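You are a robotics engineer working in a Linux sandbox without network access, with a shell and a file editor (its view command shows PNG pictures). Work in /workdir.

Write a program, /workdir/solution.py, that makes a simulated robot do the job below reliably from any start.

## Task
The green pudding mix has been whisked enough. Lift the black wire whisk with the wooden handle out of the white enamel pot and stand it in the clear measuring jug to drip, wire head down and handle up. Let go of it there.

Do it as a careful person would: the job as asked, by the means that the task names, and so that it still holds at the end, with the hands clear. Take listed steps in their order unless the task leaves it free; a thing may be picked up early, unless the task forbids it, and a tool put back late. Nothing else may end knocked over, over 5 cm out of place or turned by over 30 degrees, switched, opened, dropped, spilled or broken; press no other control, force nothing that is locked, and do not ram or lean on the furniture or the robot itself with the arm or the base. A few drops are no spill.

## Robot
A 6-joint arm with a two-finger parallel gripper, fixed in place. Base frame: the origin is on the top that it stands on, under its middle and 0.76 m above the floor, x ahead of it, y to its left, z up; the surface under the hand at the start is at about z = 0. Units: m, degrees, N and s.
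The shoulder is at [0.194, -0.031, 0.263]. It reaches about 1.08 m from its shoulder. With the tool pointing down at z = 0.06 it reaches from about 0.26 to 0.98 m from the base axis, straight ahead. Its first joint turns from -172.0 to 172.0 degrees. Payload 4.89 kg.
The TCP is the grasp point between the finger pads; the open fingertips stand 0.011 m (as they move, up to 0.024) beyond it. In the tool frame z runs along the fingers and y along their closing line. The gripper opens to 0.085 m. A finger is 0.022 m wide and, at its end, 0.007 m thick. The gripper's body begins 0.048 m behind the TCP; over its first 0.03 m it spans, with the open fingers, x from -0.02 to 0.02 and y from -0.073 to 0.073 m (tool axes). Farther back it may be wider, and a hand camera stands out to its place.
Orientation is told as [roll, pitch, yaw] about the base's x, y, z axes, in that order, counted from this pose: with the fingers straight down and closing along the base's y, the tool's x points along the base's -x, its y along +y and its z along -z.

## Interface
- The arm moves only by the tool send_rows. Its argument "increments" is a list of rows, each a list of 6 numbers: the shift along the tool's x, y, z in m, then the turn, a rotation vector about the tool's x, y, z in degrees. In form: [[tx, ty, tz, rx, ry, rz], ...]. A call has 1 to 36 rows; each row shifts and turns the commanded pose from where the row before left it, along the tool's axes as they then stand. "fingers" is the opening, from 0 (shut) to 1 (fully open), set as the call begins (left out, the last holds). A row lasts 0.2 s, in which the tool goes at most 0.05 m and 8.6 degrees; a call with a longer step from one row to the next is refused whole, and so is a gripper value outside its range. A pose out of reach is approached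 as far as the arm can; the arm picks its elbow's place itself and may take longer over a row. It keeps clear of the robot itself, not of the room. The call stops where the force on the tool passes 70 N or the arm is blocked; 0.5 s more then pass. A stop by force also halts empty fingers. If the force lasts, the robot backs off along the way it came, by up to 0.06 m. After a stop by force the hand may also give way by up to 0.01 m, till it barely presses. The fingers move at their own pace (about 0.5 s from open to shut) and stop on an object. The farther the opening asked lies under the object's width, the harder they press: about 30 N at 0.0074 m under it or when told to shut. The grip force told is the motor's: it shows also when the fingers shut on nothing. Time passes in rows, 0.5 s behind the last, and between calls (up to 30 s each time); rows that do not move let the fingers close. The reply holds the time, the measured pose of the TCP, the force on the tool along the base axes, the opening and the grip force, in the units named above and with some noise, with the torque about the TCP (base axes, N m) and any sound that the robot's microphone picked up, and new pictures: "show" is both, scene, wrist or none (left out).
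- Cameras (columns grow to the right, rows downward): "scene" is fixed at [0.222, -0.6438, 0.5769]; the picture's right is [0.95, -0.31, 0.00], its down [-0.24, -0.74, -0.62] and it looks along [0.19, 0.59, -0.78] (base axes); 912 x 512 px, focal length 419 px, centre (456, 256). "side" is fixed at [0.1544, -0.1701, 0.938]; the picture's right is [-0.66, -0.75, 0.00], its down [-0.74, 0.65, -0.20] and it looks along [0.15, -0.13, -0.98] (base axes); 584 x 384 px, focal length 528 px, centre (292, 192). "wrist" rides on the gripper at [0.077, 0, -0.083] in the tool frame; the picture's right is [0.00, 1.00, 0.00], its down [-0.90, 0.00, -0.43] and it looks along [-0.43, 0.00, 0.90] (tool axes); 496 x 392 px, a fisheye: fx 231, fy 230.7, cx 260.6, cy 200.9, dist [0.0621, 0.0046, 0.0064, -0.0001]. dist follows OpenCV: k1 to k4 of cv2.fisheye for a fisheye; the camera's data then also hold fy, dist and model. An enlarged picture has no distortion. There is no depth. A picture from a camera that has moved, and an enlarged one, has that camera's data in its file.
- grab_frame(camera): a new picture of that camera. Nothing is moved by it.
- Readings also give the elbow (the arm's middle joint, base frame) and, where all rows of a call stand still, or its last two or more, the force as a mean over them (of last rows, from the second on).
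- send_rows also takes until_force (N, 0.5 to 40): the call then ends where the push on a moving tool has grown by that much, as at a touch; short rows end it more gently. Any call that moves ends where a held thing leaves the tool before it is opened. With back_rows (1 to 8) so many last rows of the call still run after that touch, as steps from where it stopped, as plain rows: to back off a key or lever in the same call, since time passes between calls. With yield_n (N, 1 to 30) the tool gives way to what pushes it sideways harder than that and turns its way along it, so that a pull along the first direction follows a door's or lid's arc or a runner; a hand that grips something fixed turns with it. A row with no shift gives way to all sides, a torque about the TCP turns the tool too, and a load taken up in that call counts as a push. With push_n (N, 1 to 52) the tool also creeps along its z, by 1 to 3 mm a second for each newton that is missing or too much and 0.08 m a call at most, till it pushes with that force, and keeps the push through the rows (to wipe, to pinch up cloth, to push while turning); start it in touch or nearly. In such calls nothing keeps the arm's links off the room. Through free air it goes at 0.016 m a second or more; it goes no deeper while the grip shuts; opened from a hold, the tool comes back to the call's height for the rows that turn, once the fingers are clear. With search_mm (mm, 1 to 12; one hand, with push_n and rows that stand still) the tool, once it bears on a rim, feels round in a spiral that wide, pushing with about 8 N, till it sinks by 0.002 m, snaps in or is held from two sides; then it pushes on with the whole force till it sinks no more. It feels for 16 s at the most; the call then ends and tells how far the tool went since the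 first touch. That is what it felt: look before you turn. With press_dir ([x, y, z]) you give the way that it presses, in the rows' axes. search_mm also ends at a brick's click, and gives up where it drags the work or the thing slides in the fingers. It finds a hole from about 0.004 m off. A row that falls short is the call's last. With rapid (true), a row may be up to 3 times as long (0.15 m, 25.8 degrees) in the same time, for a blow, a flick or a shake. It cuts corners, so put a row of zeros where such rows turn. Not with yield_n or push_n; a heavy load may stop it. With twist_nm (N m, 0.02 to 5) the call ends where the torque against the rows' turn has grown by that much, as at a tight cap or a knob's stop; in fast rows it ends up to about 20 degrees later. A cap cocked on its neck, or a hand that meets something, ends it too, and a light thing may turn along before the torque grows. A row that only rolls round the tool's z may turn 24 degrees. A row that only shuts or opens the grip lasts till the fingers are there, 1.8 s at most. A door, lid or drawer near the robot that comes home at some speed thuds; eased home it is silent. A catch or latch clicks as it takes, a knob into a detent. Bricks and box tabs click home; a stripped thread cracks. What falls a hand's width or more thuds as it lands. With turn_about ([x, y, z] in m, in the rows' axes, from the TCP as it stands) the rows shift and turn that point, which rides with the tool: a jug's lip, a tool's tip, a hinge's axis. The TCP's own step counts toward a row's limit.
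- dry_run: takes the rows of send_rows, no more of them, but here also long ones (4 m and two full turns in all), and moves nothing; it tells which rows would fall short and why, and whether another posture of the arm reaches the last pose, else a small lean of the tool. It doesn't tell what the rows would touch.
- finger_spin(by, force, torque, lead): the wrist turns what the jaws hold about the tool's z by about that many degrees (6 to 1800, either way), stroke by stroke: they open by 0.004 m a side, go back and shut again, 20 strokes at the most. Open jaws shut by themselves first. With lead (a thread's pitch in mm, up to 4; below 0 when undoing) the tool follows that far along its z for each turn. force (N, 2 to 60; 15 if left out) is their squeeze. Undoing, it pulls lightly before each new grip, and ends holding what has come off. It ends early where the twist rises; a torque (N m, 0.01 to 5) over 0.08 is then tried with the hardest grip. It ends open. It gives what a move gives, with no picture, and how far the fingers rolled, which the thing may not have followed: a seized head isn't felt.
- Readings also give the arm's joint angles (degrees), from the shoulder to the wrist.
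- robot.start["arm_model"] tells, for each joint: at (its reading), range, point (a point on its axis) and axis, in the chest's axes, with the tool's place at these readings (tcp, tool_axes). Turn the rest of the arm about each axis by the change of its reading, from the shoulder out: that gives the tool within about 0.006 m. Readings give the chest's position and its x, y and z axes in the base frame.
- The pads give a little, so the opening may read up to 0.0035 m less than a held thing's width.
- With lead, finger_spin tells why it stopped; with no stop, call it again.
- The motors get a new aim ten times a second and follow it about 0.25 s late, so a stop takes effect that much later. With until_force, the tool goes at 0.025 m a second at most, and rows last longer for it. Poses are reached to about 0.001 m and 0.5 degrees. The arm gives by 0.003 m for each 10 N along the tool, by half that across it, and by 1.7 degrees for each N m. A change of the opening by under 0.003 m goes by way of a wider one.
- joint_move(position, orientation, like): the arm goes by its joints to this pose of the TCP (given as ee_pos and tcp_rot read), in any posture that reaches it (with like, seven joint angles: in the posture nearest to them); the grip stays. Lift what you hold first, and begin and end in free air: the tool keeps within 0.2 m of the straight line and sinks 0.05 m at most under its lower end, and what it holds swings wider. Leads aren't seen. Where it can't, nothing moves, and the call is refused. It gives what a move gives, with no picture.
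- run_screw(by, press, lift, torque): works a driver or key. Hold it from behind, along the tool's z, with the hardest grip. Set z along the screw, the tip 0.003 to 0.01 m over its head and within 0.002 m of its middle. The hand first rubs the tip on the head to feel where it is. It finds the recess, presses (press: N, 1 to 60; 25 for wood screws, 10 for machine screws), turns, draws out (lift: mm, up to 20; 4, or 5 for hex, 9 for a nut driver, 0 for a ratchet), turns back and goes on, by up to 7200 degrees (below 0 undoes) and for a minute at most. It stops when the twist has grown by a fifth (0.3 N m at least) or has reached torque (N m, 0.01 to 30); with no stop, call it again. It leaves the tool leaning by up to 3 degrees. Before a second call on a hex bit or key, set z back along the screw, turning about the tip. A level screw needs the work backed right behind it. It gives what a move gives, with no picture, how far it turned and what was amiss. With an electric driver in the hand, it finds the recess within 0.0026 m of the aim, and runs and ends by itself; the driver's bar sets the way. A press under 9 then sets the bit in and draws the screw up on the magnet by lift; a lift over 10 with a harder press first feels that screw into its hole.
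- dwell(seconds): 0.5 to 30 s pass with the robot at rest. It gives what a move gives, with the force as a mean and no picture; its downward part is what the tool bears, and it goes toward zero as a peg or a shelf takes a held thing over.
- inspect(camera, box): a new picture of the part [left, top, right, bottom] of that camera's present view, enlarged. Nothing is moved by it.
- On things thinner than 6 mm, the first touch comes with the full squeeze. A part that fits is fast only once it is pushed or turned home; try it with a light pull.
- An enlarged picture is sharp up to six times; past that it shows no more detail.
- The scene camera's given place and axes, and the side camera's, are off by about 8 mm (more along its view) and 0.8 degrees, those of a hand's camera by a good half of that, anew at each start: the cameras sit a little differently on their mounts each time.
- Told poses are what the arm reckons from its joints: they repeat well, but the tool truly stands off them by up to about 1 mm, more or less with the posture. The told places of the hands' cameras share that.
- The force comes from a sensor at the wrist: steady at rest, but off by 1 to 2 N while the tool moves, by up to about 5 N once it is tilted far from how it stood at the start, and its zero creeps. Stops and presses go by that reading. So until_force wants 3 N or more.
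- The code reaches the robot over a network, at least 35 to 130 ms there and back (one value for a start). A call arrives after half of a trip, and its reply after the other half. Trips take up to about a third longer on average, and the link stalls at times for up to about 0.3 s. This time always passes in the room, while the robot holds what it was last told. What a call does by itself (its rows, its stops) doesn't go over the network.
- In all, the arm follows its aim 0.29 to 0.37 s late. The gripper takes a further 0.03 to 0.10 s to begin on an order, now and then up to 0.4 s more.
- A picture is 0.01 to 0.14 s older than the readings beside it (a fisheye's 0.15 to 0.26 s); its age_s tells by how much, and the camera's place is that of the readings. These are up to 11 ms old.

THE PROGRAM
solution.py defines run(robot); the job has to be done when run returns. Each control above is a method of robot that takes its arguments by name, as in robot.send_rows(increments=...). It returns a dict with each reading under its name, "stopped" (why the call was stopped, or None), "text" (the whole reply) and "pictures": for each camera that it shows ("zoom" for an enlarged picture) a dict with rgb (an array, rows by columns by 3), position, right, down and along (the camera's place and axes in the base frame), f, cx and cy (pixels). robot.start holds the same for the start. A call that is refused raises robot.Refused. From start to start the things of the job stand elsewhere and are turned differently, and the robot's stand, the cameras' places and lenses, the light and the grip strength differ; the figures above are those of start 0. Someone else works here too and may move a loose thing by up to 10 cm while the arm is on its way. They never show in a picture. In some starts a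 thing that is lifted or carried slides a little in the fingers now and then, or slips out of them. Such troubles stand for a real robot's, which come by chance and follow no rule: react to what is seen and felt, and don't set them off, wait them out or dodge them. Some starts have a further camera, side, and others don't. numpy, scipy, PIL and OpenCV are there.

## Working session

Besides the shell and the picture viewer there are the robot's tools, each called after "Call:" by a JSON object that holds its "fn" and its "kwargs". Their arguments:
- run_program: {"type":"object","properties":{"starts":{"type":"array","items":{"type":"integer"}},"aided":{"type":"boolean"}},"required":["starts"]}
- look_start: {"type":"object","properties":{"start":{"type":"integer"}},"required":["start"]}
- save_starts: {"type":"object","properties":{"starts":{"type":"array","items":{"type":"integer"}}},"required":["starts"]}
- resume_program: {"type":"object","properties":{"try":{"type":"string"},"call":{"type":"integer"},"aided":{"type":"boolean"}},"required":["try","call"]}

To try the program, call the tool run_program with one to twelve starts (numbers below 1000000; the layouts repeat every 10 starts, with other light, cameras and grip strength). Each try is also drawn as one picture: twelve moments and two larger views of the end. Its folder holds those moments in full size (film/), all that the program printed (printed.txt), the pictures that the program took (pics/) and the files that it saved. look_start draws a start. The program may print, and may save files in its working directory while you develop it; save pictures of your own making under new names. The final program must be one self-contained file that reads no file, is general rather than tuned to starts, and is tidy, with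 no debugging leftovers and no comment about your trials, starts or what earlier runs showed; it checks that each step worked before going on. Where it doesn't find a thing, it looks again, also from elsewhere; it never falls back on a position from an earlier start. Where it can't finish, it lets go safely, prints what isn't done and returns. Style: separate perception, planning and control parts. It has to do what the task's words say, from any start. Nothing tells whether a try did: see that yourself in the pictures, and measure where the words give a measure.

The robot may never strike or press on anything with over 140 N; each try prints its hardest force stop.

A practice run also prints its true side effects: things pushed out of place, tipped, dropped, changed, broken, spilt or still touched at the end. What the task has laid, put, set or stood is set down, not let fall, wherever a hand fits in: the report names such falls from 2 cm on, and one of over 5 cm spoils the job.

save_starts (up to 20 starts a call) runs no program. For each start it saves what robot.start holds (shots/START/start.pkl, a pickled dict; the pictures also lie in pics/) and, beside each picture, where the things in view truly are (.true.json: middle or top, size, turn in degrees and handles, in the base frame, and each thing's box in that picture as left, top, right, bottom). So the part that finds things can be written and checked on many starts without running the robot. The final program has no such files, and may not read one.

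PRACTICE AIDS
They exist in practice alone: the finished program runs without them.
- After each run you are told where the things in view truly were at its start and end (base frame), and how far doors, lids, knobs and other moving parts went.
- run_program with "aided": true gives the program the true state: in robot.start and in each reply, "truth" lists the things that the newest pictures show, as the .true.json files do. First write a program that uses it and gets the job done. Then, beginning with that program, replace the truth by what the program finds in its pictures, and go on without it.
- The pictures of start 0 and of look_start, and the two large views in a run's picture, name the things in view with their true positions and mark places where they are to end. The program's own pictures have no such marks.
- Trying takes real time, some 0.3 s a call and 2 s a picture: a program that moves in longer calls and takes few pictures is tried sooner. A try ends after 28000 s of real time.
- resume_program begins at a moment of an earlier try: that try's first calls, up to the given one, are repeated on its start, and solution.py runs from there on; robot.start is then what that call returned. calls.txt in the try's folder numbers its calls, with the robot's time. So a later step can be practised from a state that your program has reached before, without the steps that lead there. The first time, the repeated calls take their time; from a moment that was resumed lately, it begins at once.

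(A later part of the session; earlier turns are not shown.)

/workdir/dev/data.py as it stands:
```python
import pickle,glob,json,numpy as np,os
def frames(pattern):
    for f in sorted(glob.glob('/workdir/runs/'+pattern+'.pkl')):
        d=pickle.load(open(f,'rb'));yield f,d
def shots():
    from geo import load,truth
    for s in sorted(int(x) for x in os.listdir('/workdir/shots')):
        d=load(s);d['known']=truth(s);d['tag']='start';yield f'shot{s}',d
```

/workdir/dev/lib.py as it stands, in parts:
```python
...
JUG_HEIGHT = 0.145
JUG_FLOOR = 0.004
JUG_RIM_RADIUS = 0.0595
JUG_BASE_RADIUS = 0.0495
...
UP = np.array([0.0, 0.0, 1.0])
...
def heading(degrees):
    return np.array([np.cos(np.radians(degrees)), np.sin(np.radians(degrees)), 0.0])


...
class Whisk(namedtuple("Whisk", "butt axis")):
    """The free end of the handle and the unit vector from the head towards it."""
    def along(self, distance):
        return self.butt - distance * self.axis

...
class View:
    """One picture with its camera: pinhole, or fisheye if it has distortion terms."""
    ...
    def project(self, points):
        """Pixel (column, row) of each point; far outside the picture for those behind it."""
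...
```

View /tmp/a.png

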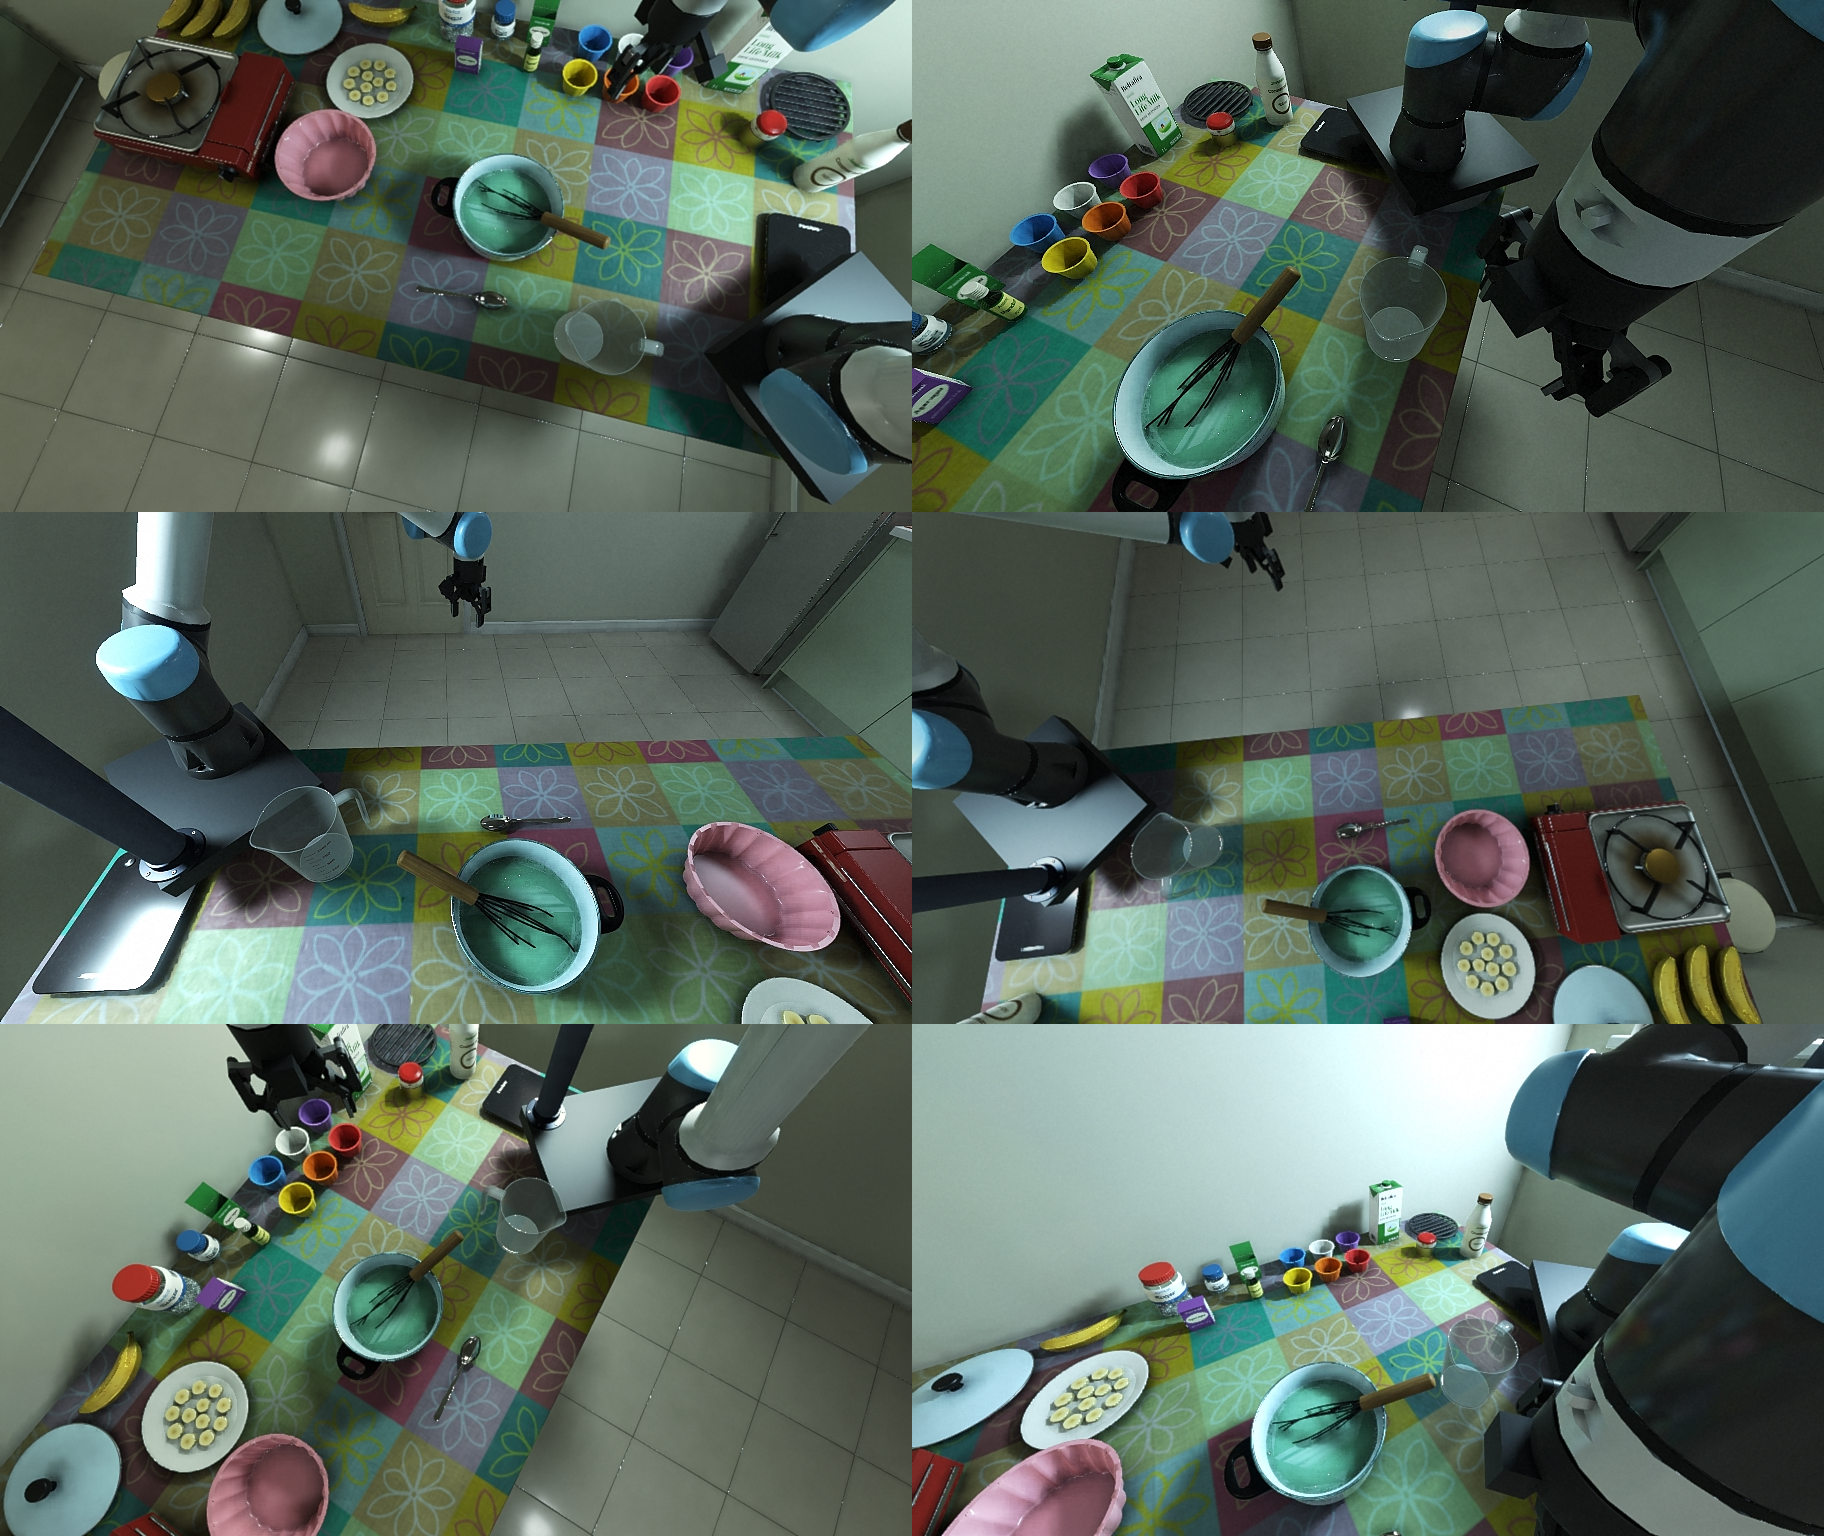

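```bash
cd /workdir/dev; cat > t_jug0.py <<'E'
import sys,time
from lib import *
from data import *
def plan(view,z,lo,hi,step):
    xs=np.arange(lo[0],hi[0],step);ys=np.arange(lo[1],hi[1],step)
    P=np.stack([*np.meshgrid(xs,ys),np.full((len(ys),len(xs)),z)],-1)
    uv=(view.project(P)-0.5).astype(np.float32)
    ok=(uv>=1).all(-1)&(uv<=view.size-2).all(-1)
    return cv2.remap(view.rgb,uv[...,0],uv[...,1],cv2.INTER_LINEAR),ok,xs,ys
def ring(r,step,w=0.8):
    n=int(r/step+4);y,x=np.mgrid[-n:n+1,-n:n+1];d=np.hypot(x,y)
    k=np.exp(-.5*((d-r/step)/w)**2);k/=k.sum();a=np.arctan2(y,x)
    return k.astype(np.float32),a.astype(np.float32)
def orient(img,ok,s1=0.8,s2=1.0):
    g=cv2.GaussianBlur(img,(0,0),s1)
    gx=cv2.Sobel(g,-1,1,0);gy=cv2.Sobel(g,-1,0,1)
    xx,yy,xy=[cv2.GaussianBlur((a*b).sum(-1),(0,0),s2) for a,b in((gx,gx),(gy,gy),(gx,gy))]
    t=xx+yy; e=np.percentile(t[ok][::7],30) if ok.any() else 1
    return (xx-yy)/(t+e+1e-3)*ok,2*xy/(t+e+1e-3)*ok
def smap(view,z,r,lo,hi,step):
    img,ok,xs,ys=plan(view,z,lo,hi,step)
    ok=cv2.erode(ok.astype(np.uint8),np.ones((7,7)))>0
    c,s=orient(img,ok);k,a=ring(r,step)
    return cv2.filter2D(c,-1,k*np.cos(2*a))+cv2.filter2D(s,-1,k*np.sin(2*a)),xs,ys
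def test(name,d,cam):
    v=View(d['pictures'][cam]);j=d['known']['jug']['top']
    lo,hi,step=(-.2,-.8),(1,.8),.002
    R,xs,ys=smap(v,JUG_HEIGHT,JUG_RIM_RADIUS,lo,hi,step)
    B,_,_=smap(v,JUG_FLOOR,JUG_BASE_RADIUS,lo,hi,step)
    B=cv2.dilate(B,np.ones((3,3)))
    S=R+B
    X,Y=np.meshgrid(xs,ys);near=np.hypot(X-j[0],Y-j[1])<.035
    i=np.unravel_index(np.where(near,S,-9).argmax(),S.shape);k=np.unravel_index(np.where(~near,S,-9).argmax(),S.shape)
    print(name[-32:],cam,'true %.2f (%.2f %.2f) off %3.0f %3.0f | false %.2f (%.2f %.2f) at %.2f %.2f'%(S[i],R[i],B[i],1e3*(X[i]-j[0]),1e3*(Y[i]-j[1]),S[k],R[k],B[k],X[k],Y[k]), '<<<<' if S[k]>S[i] else '')
if __name__=='__main__':
    t=time.time()
    for f,d in frames('004*/*vjug_wrist'): test(f,d,'wrist')
    for f,d in shots():
        if int(f[4:])>=40 and int(f[4:])<50:
            for cam in('scene','side'): test(f,d,cam)
    print(time.time()-t)
E
python3 t_jug0.py
```

```text
ns/004_start20/01_vjug_wrist.pkl wrist true 1.48 (0.67 0.80) off  -4   1 | false 1.00 (0.69 0.31) at 0.20 -0.61 
ns/004_start21/01_vjug_wrist.pkl wrist true 1.36 (0.73 0.63) off   1   3 | false 0.87 (0.34 0.53) at 0.36 0.05 
ns/004_start24/01_vjug_wrist.pkl wrist true 1.74 (0.80 0.94) off  -7   6 | false 0.88 (0.52 0.36) at 0.06 0.05 
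ns/004_start27/01_vjug_wrist.pkl wrist true 1.63 (0.74 0.89) off   7   7 | false 0.92 (0.46 0.46) at 0.13 -0.66 
ns/004_start29/01_vjug_wrist.pkl wrist true 1.72 (0.80 0.92) off  -4  -4 | false 0.87 (0.48 0.39) at 0.41 0.03 
ns/004_start38/01_vjug_wrist.pkl wrist true 1.57 (0.75 0.82) off  -4   3 | false 0.87 (0.46 0.41) at 0.66 0.13 
shot40 scene true 1.30 (0.72 0.58) off   4   1 | false 0.98 (0.27 0.71) at 0.62 -0.26 
shot40 side true 1.57 (0.79 0.79) off   2  -9 | false 0.81 (0.44 0.37) at 0.29 -0.01 
shot41 scene true 1.55 (0.70 0.86) off  -7   1 | false 0.97 (0.46 0.51) at 0.57 0.32 
shot41 side true 1.46 (0.72 0.75) off   1  -1 | false 0.90 (0.36 0.54) at 0.57 0.32 
shot42 scene true 1.52 (0.69 0.83) off  -3   3 | false 1.00 (0.53 0.47) at 0.54 0.34 
shot42 side true 1.55 (0.72 0.83) off  -1  -5 | false 0.79 (0.51 0.28) at 0.55 0.32 
shot43 scene true 1.31 (0.67 0.64) off   7   5 | false 1.01 (0.38 0.63) at 0.46 -0.24 
shot43 side true 1.53 (0.67 0.86) off  -7   3 | false 0.98 (0.56 0.43) at 0.37 0.03 
shot44 scene true 1.58 (0.76 0.82) off  -5   0 | false 1.13 (0.58 0.55) at 0.20 -0.65 
shot44 side true 1.72 (0.85 0.87) off  -7  -4 | false 0.91 (0.37 0.54) at 0.27 -0.26 
shot45 scene true 1.43 (0.73 0.71) off  -3  -3 | false 1.07 (0.50 0.57) at 0.32 -0.74 
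shot45 side true 1.60 (0.77 0.83) off   7  -5 | false 0.86 (0.33 0.53) at 0.41 -0.39 
shot46 scene true 0.40 (0.22 0.18) off  12 -29 | false 0.91 (0.55 0.36) at 0.78 0.55 <<<<
shot46 side true 1.57 (0.72 0.85) off   2  -9 | false 0.96 (0.47 0.49) at 0.74 0.21 
shot47 scene true 1.46 (0.74 0.72) off  -3   1 | false 1.10 (0.52 0.58) at 0.30 -0.59 
shot47 side true 1.52 (0.77 0.75) off   1  13 | false 0.92 (0.54 0.38) at 0.05 0.05 
shot48 scene true 1.34 (0.66 0.69) off -12   7 | false 1.00 (0.49 0.51) at 0.52 0.37 
shot48 side true 1.66 (0.80 0.85) off   0   5 | false 0.97 (0.50 0.47) at 0.57 0.28 
shot49 scene true 1.12 (0.36 0.76) off   6   4 | false 1.16 (0.67 0.50) at 0.60 0.33 <<<<
shot49 side true 1.19 (0.50 0.69) off  10  -2 | false 0.95 (0.34 0.61) at 0.29 0.61 
5.535781383514404
```

```bash
cd /workdir; python3 - <<'E'
import sys;sys.path.insert(0,'dev')
from data import *
import cv2
ims=[]
for s in (20,27,24):
  for t in ('pre','lifted','over','half'):
    for f,d in frames(f'004*{s}/*{t}_wrist'):
        ims.append(d['pictures']['wrist']['rgb'][...,::-1])
cv2.imwrite('/tmp/a.png',np.vstack([np.hstack(ims[i:i+4]) for i in (0,4,8)]))
E
```

```text
(no output)
```

View /tmp/a.png

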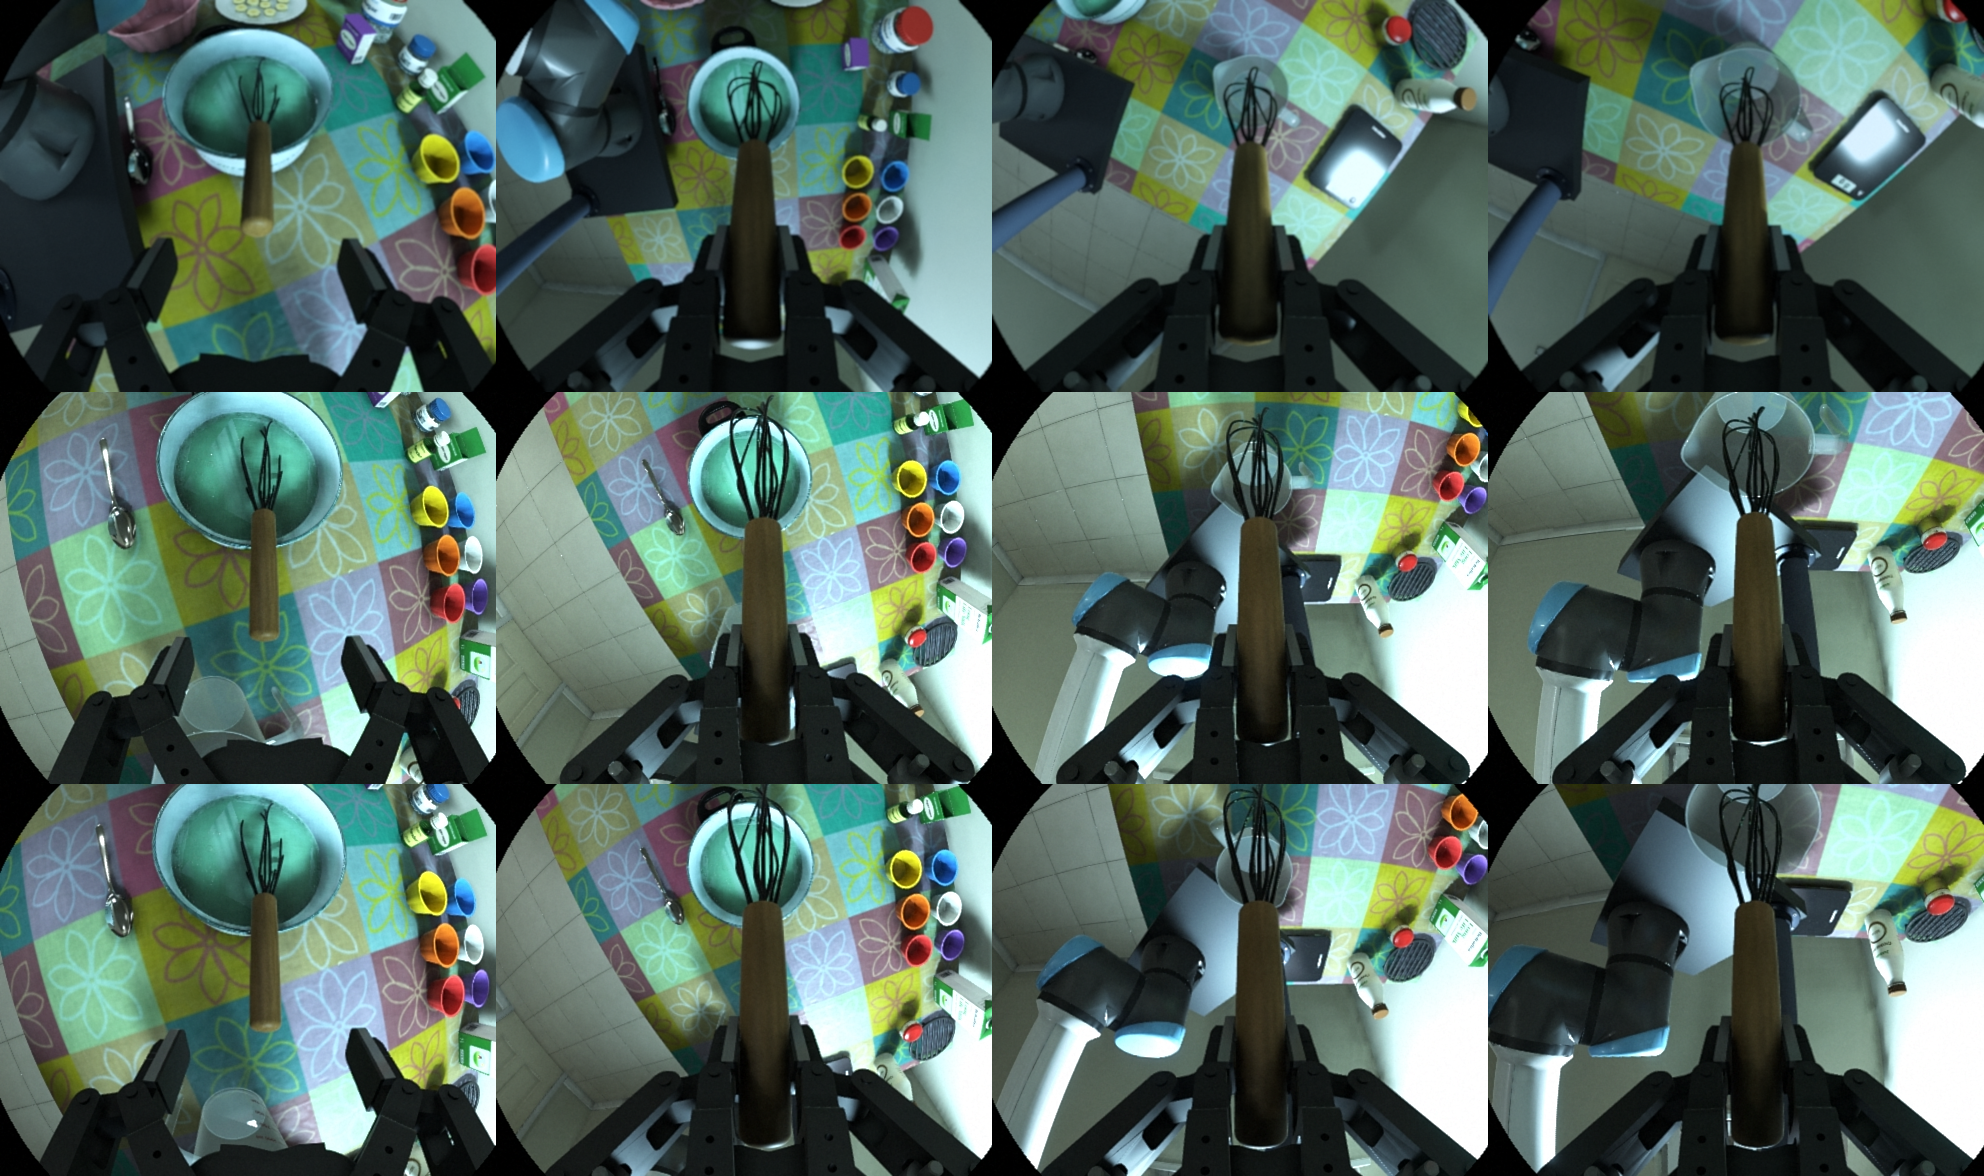

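```bash
cd /workdir/dev; cat > t_wood0.py <<'E'
from lib import *
from data import *
def chroma(v):
    g=cv2.GaussianBlur(v.rgb,(0,0),0.8)+4
    return np.log(g[...,0]/g[...,1]),np.log(g[...,2]/g[...,1]),g.max(-1)
def truthw(w):
    e=np.radians(w['tilt']);u=heading(w['yaw'])*np.cos(e)+UP*np.sin(e)
    return Whisk(np.array(w['centre'])+.153*u,u)
rows=[]
def one(name,d,cam):
    v=View(d['pictures'][cam]);w=truthw(d['known']['whisk']);a,b,m=chroma(v)
    P=np.array([w.along(t) for t in np.linspace(.02,.1,12)]);uv=v.project(P)
    best=None
    for du in range(-14,15):
      for dv in range(-14,15):
        q=np.round(uv+[du,dv]).astype(int)
        if (q<0).any() or (q>=v.size).any(): continue
        c=np.mean(np.hypot(a[q[:,1],q[:,0]]-.4,(b[q[:,1],q[:,0]]+.75)/2))
        if best is None or c<best[0]: best=(c,q)
    if best is None: return
    q=best[1];ok=(m>25)&(m<245);br=ok&(m>=np.percentile(m[ok],80))
    rows.append([np.median(x[q[:,1],q[:,0]]) for x in(a,b,m)]+[a[ok].mean(),b[ok].mean(),np.median(a[br]),np.median(b[br]),best[0]])
    return rows[-1]
if __name__=='__main__':
  for cam in('scene','side'):
    rows.clear()
    for f,d in shots(): one(f,d,cam)
    r=np.array(rows);r=r[r[:,-1]<.25];print(cam,len(r),len(rows));print(r.mean(0).round(2),r.std(0).round(3),r.min(0).round(2),r.max(0).round(2),sep='\n')
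    print('gw',(r[:,0]-r[:,3]).std(),(r[:,1]-r[:,4]).std(),'br',(r[:,0]-r[:,5]).std(),(r[:,1]-r[:,6]).std())
  rows.clear()
  for t in('vwhisk','pre'):
    for f,d in frames(f'004*/*{t}_wrist'): print(np.round(one(f,d,'wrist'),2))
E
python3 t_wood0.py
```

```text
scene 10 40
[ 0.2  -0.57 52.53 -0.12 -0.16 -0.11 -0.06  0.22]
[0.014 0.039 5.074 0.025 0.032 0.022 0.032 0.017]
[ 0.18 -0.65 45.89 -0.17 -0.21 -0.15 -0.11  0.18]
[ 2.300e-01 -5.400e-01  6.614e+01 -9.000e-02 -1.100e-01 -7.000e-02
 -1.000e-02  2.400e-01]
gw 0.022356274 0.021156108 br 0.015021064 0.027754834
side 7 40
[ 0.19 -0.57 58.71 -0.18 -0.17 -0.16 -0.07  0.23]
[1.0000e-02 2.5000e-02 1.1472e+01 2.8000e-02 2.7000e-02 3.7000e-02
 3.2000e-02 8.0000e-03]
[ 0.17 -0.6  41.6  -0.23 -0.23 -0.2  -0.13  0.22]
[ 2.000e-01 -5.300e-01  7.984e+01 -1.400e-01 -1.400e-01 -1.100e-01
 -3.000e-02  2.400e-01]
gw 0.02338316 0.022527061 br 0.03821806 0.035057098
[ 2.000e-02 -4.800e-01  5.569e+01 -3.300e-01 -1.100e-01 -2.400e-01
  0.000e+00  4.000e-01]
[ 0.14 -0.55 43.56 -0.22 -0.16 -0.24 -0.05  0.28]
[ 0.09 -0.48 55.48 -0.21 -0.12 -0.24 -0.07  0.33]
[ 0.09 -0.46 67.37 -0.25 -0.13 -0.24 -0.09  0.35]
[ 0.15 -0.55 55.17 -0.18 -0.2  -0.11 -0.07  0.26]
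[ 1.300e-01 -5.200e-01  8.768e+01 -2.000e-01 -1.100e-01 -1.600e-01
 -2.000e-02  2.900e-01]
[ 2.000e-02 -4.800e-01  7.645e+01 -2.900e-01 -1.300e-01 -2.600e-01
 -2.000e-02  4.100e-01]
[ 1.500e-01 -5.200e-01  4.409e+01 -2.600e-01 -2.000e-01 -2.700e-01
 -2.000e-02  2.800e-01]
[ 1.200e-01 -4.800e-01  5.473e+01 -2.500e-01 -1.400e-01 -2.300e-01
 -2.000e-02  3.100e-01]
[ 1.100e-01 -4.900e-01  6.166e+01 -2.900e-01 -1.500e-01 -2.400e-01
 -5.000e-02  3.200e-01]
[ 1.400e-01 -5.400e-01  7.168e+01 -1.400e-01 -2.200e-01 -1.300e-01
 -7.000e-02  2.800e-01]
[ 1.700e-01 -4.100e-01  4.949e+01 -2.100e-01 -1.300e-01 -1.600e-01
 -3.000e-02  2.800e-01]
```

```bash
cd /workdir/dev; cat > t_wood0.py <<'E'
from lib import *
from data import *
np.set_printoptions(suppress=True,linewidth=150)
def chroma(v):
    g=cv2.GaussianBlur(v.rgb,(0,0),0.8)+2
    a,b,m=np.log(g[...,0]/g[...,1]),np.log(g[...,2]/g[...,1]),g.max(-1)
    return a,b,m
def truthw(w):
    e=np.radians(w['tilt']);u=heading(w['yaw'])*np.cos(e)+UP*np.sin(e)
    return Whisk(np.array(w['centre'])+.153*u,u)
rows=[]
def one(name,d,cam):
    v=View(d['pictures'][cam]);w=truthw(d['known']['whisk']);a,b,m=chroma(v)
    P=np.array([w.along(t) for t in np.linspace(.02,.1,12)]);uv=v.project(P)
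    best=None
    for du in range(-14,15):
      for dv in range(-14,15):
        q=np.round(uv+[du,dv]).astype(int)
        if (q<2).any() or (q>=v.size-2).any(): continue
        c=np.mean([np.hypot(a[q[:,1]+j,q[:,0]+i]-.15,(b[q[:,1]+j,q[:,0]+i]+.55)/2) for i,j in((2,0),(-2,0),(0,2),(0,-2))])
        if best is None or c<best[0]: best=(c,q)
    if best is None: return
    q=best[1];ok=(m>25)&(m<245);br=ok&(m>=np.percentile(m[ok],80))
    # neutral: mode of chroma
    c=np.array([-.15,-.07]);A=np.stack([a[ok],b[ok]],1)[::5]
    for it in range(8):
        k=np.exp(-((A-c)**2).sum(1)/2/.08**2);c=(A*k[:,None]).sum(0)/k.sum()
    rows.append([np.median(x[q[:,1],q[:,0]]) for x in(a,b,m)]+[a[ok].mean(),b[ok].mean(),np.median(a[br]),np.median(b[br]),*c,best[0]])
    return rows[-1]
def rep(cam):
    r=np.array(rows);r=r[r[:,-1]<.15];print(cam,len(r),len(rows));print(r.mean(0).round(2),r.std(0).round(3),r.min(0).round(2),r.max(0).round(2),sep='\n')
    for n,i in(('gw',3),('br',5),('mode',7)): print(n,(r[:,:2]-r[:,i:i+2]).mean(0),(r[:,:2]-r[:,i:i+2]).std(0),(r[:,:2]-r[:,i:i+2]).min(0),(r[:,:2]-r[:,i:i+2]).max(0))
    rows.clear()
if __name__=='__main__':
  for cam in('scene','side'):
    for f,d in shots(): one(f,d,cam)
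    rep(cam)
  for t in('vwhisk','pre'):
    for f,d in frames(f'004*/*{t}_wrist'): one(f,d,'wrist')
  rep('wrist')
E
python3 t_wood0.py
```

```text
scene 40 40
[ 0.13 -0.53 64.48 -0.15 -0.13 -0.13 -0.05 -0.12 -0.1   0.04]
[ 0.033  0.041 14.54   0.031  0.038  0.033  0.029  0.028  0.035  0.023]
[ 0.07 -0.61 42.52 -0.23 -0.21 -0.23 -0.11 -0.18 -0.17  0.01]
[  0.19  -0.43 110.98  -0.09  -0.05  -0.06   0.    -0.06  -0.03   0.11]
gw [ 0.28109014 -0.39232183] [0.02767283 0.03758104] [ 0.22689985 -0.47361387] [ 0.35359186 -0.32602978]
br [ 0.26103671 -0.47747313] [0.0290926  0.03949859] [ 0.19548252 -0.55794058] [ 0.31962603 -0.38192045]
mode [ 0.24800559 -0.42844479] [0.02091485 0.03685733] [ 0.20265668 -0.50826102] [ 0.31074887 -0.35387148]
side 38 40
[ 0.13 -0.53 69.54 -0.2  -0.15 -0.17 -0.05 -0.13 -0.06  0.04]
[ 0.026  0.036 15.386  0.027  0.034  0.046  0.043  0.033  0.05   0.02 ]
[ 0.07 -0.61 42.71 -0.25 -0.24 -0.29 -0.14 -0.21 -0.13  0.01]
[  0.18  -0.46 123.62  -0.14  -0.08  -0.09   0.05  -0.07   0.08   0.09]
gw [ 0.32925977 -0.37993331] [0.02535047 0.03516666] [ 0.27979198 -0.46093649] [ 0.39222409 -0.29481594]
br [ 0.30282984 -0.47377678] [0.04643968 0.0402016 ] [ 0.22661506 -0.58136774] [ 0.39991048 -0.40335009]
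mode [ 0.26060729 -0.47075159] [0.02728982 0.04603734] [ 0.22158414 -0.61583253] [ 0.32250584 -0.38900731]
wrist 12 12
[ 0.1  -0.5  64.11 -0.24 -0.16 -0.21 -0.04 -0.16 -0.05  0.06]
[ 0.043  0.035 13.266  0.052  0.037  0.053  0.027  0.059  0.06   0.041]
[ 0.02 -0.56 41.97 -0.35 -0.23 -0.27 -0.09 -0.29 -0.15  0.02]
[ 0.15 -0.43 91.84 -0.15 -0.12 -0.11  0.   -0.1   0.09  0.14]
gw [ 0.34935787 -0.34570308] [0.03720675 0.03325903] [ 0.27996767 -0.42909201] [ 0.41675794 -0.3082213 ]
br [ 0.31762567 -0.46447782] [0.04760919 0.04890649] [ 0.25633096 -0.52889264] [ 0.41990858 -0.37018256]
mode [ 0.26437559 -0.44992231] [0.02542768 0.06974741] [ 0.23215084 -0.58088043] [ 0.3094582  -0.33643197]
```

```bash
cd /workdir/dev; cat > t_wood1.py <<'E'
from t_wood0 import *
def wood(v):
    a,b,m=chroma(v);ok=(m>25)&(m<245)
    a=a-.5*(a[ok].mean()+.18);b=b-.5*(b[ok].mean()+.15)
    return np.exp(-.5*(((a-.12)/.09)**2+((b+.52)/.16)**2))
ims=[]
def add(d,cam):
    v=View(d['pictures'][cam]);W=wood(v)
    im=np.hstack([v.rgb[...,::-1],np.repeat(W[...,None]*255,3,2)]).astype(np.uint8)
    ims.append(cv2.resize(im,(992,int(992*im.shape[0]/im.shape[1])),interpolation=cv2.INTER_AREA))
for s in(20,21,24,29):
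    for f,d in frames(f'004*{s}/*vwhisk_wrist'): add(d,'wrist')
L=np.vstack(ims);ims.clear()
for f,d in shots():
    if int(f[4:]) in(41,43,45,48,49): add(d,'scene')
R=np.vstack(ims);R=np.vstack([R,np.zeros((L.shape[0]-R.shape[0],992,3),np.uint8)])
cv2.imwrite('/tmp/a.png',np.hstack([L,R]))
E
python3 t_wood1.py
```

```text
(no output)
```

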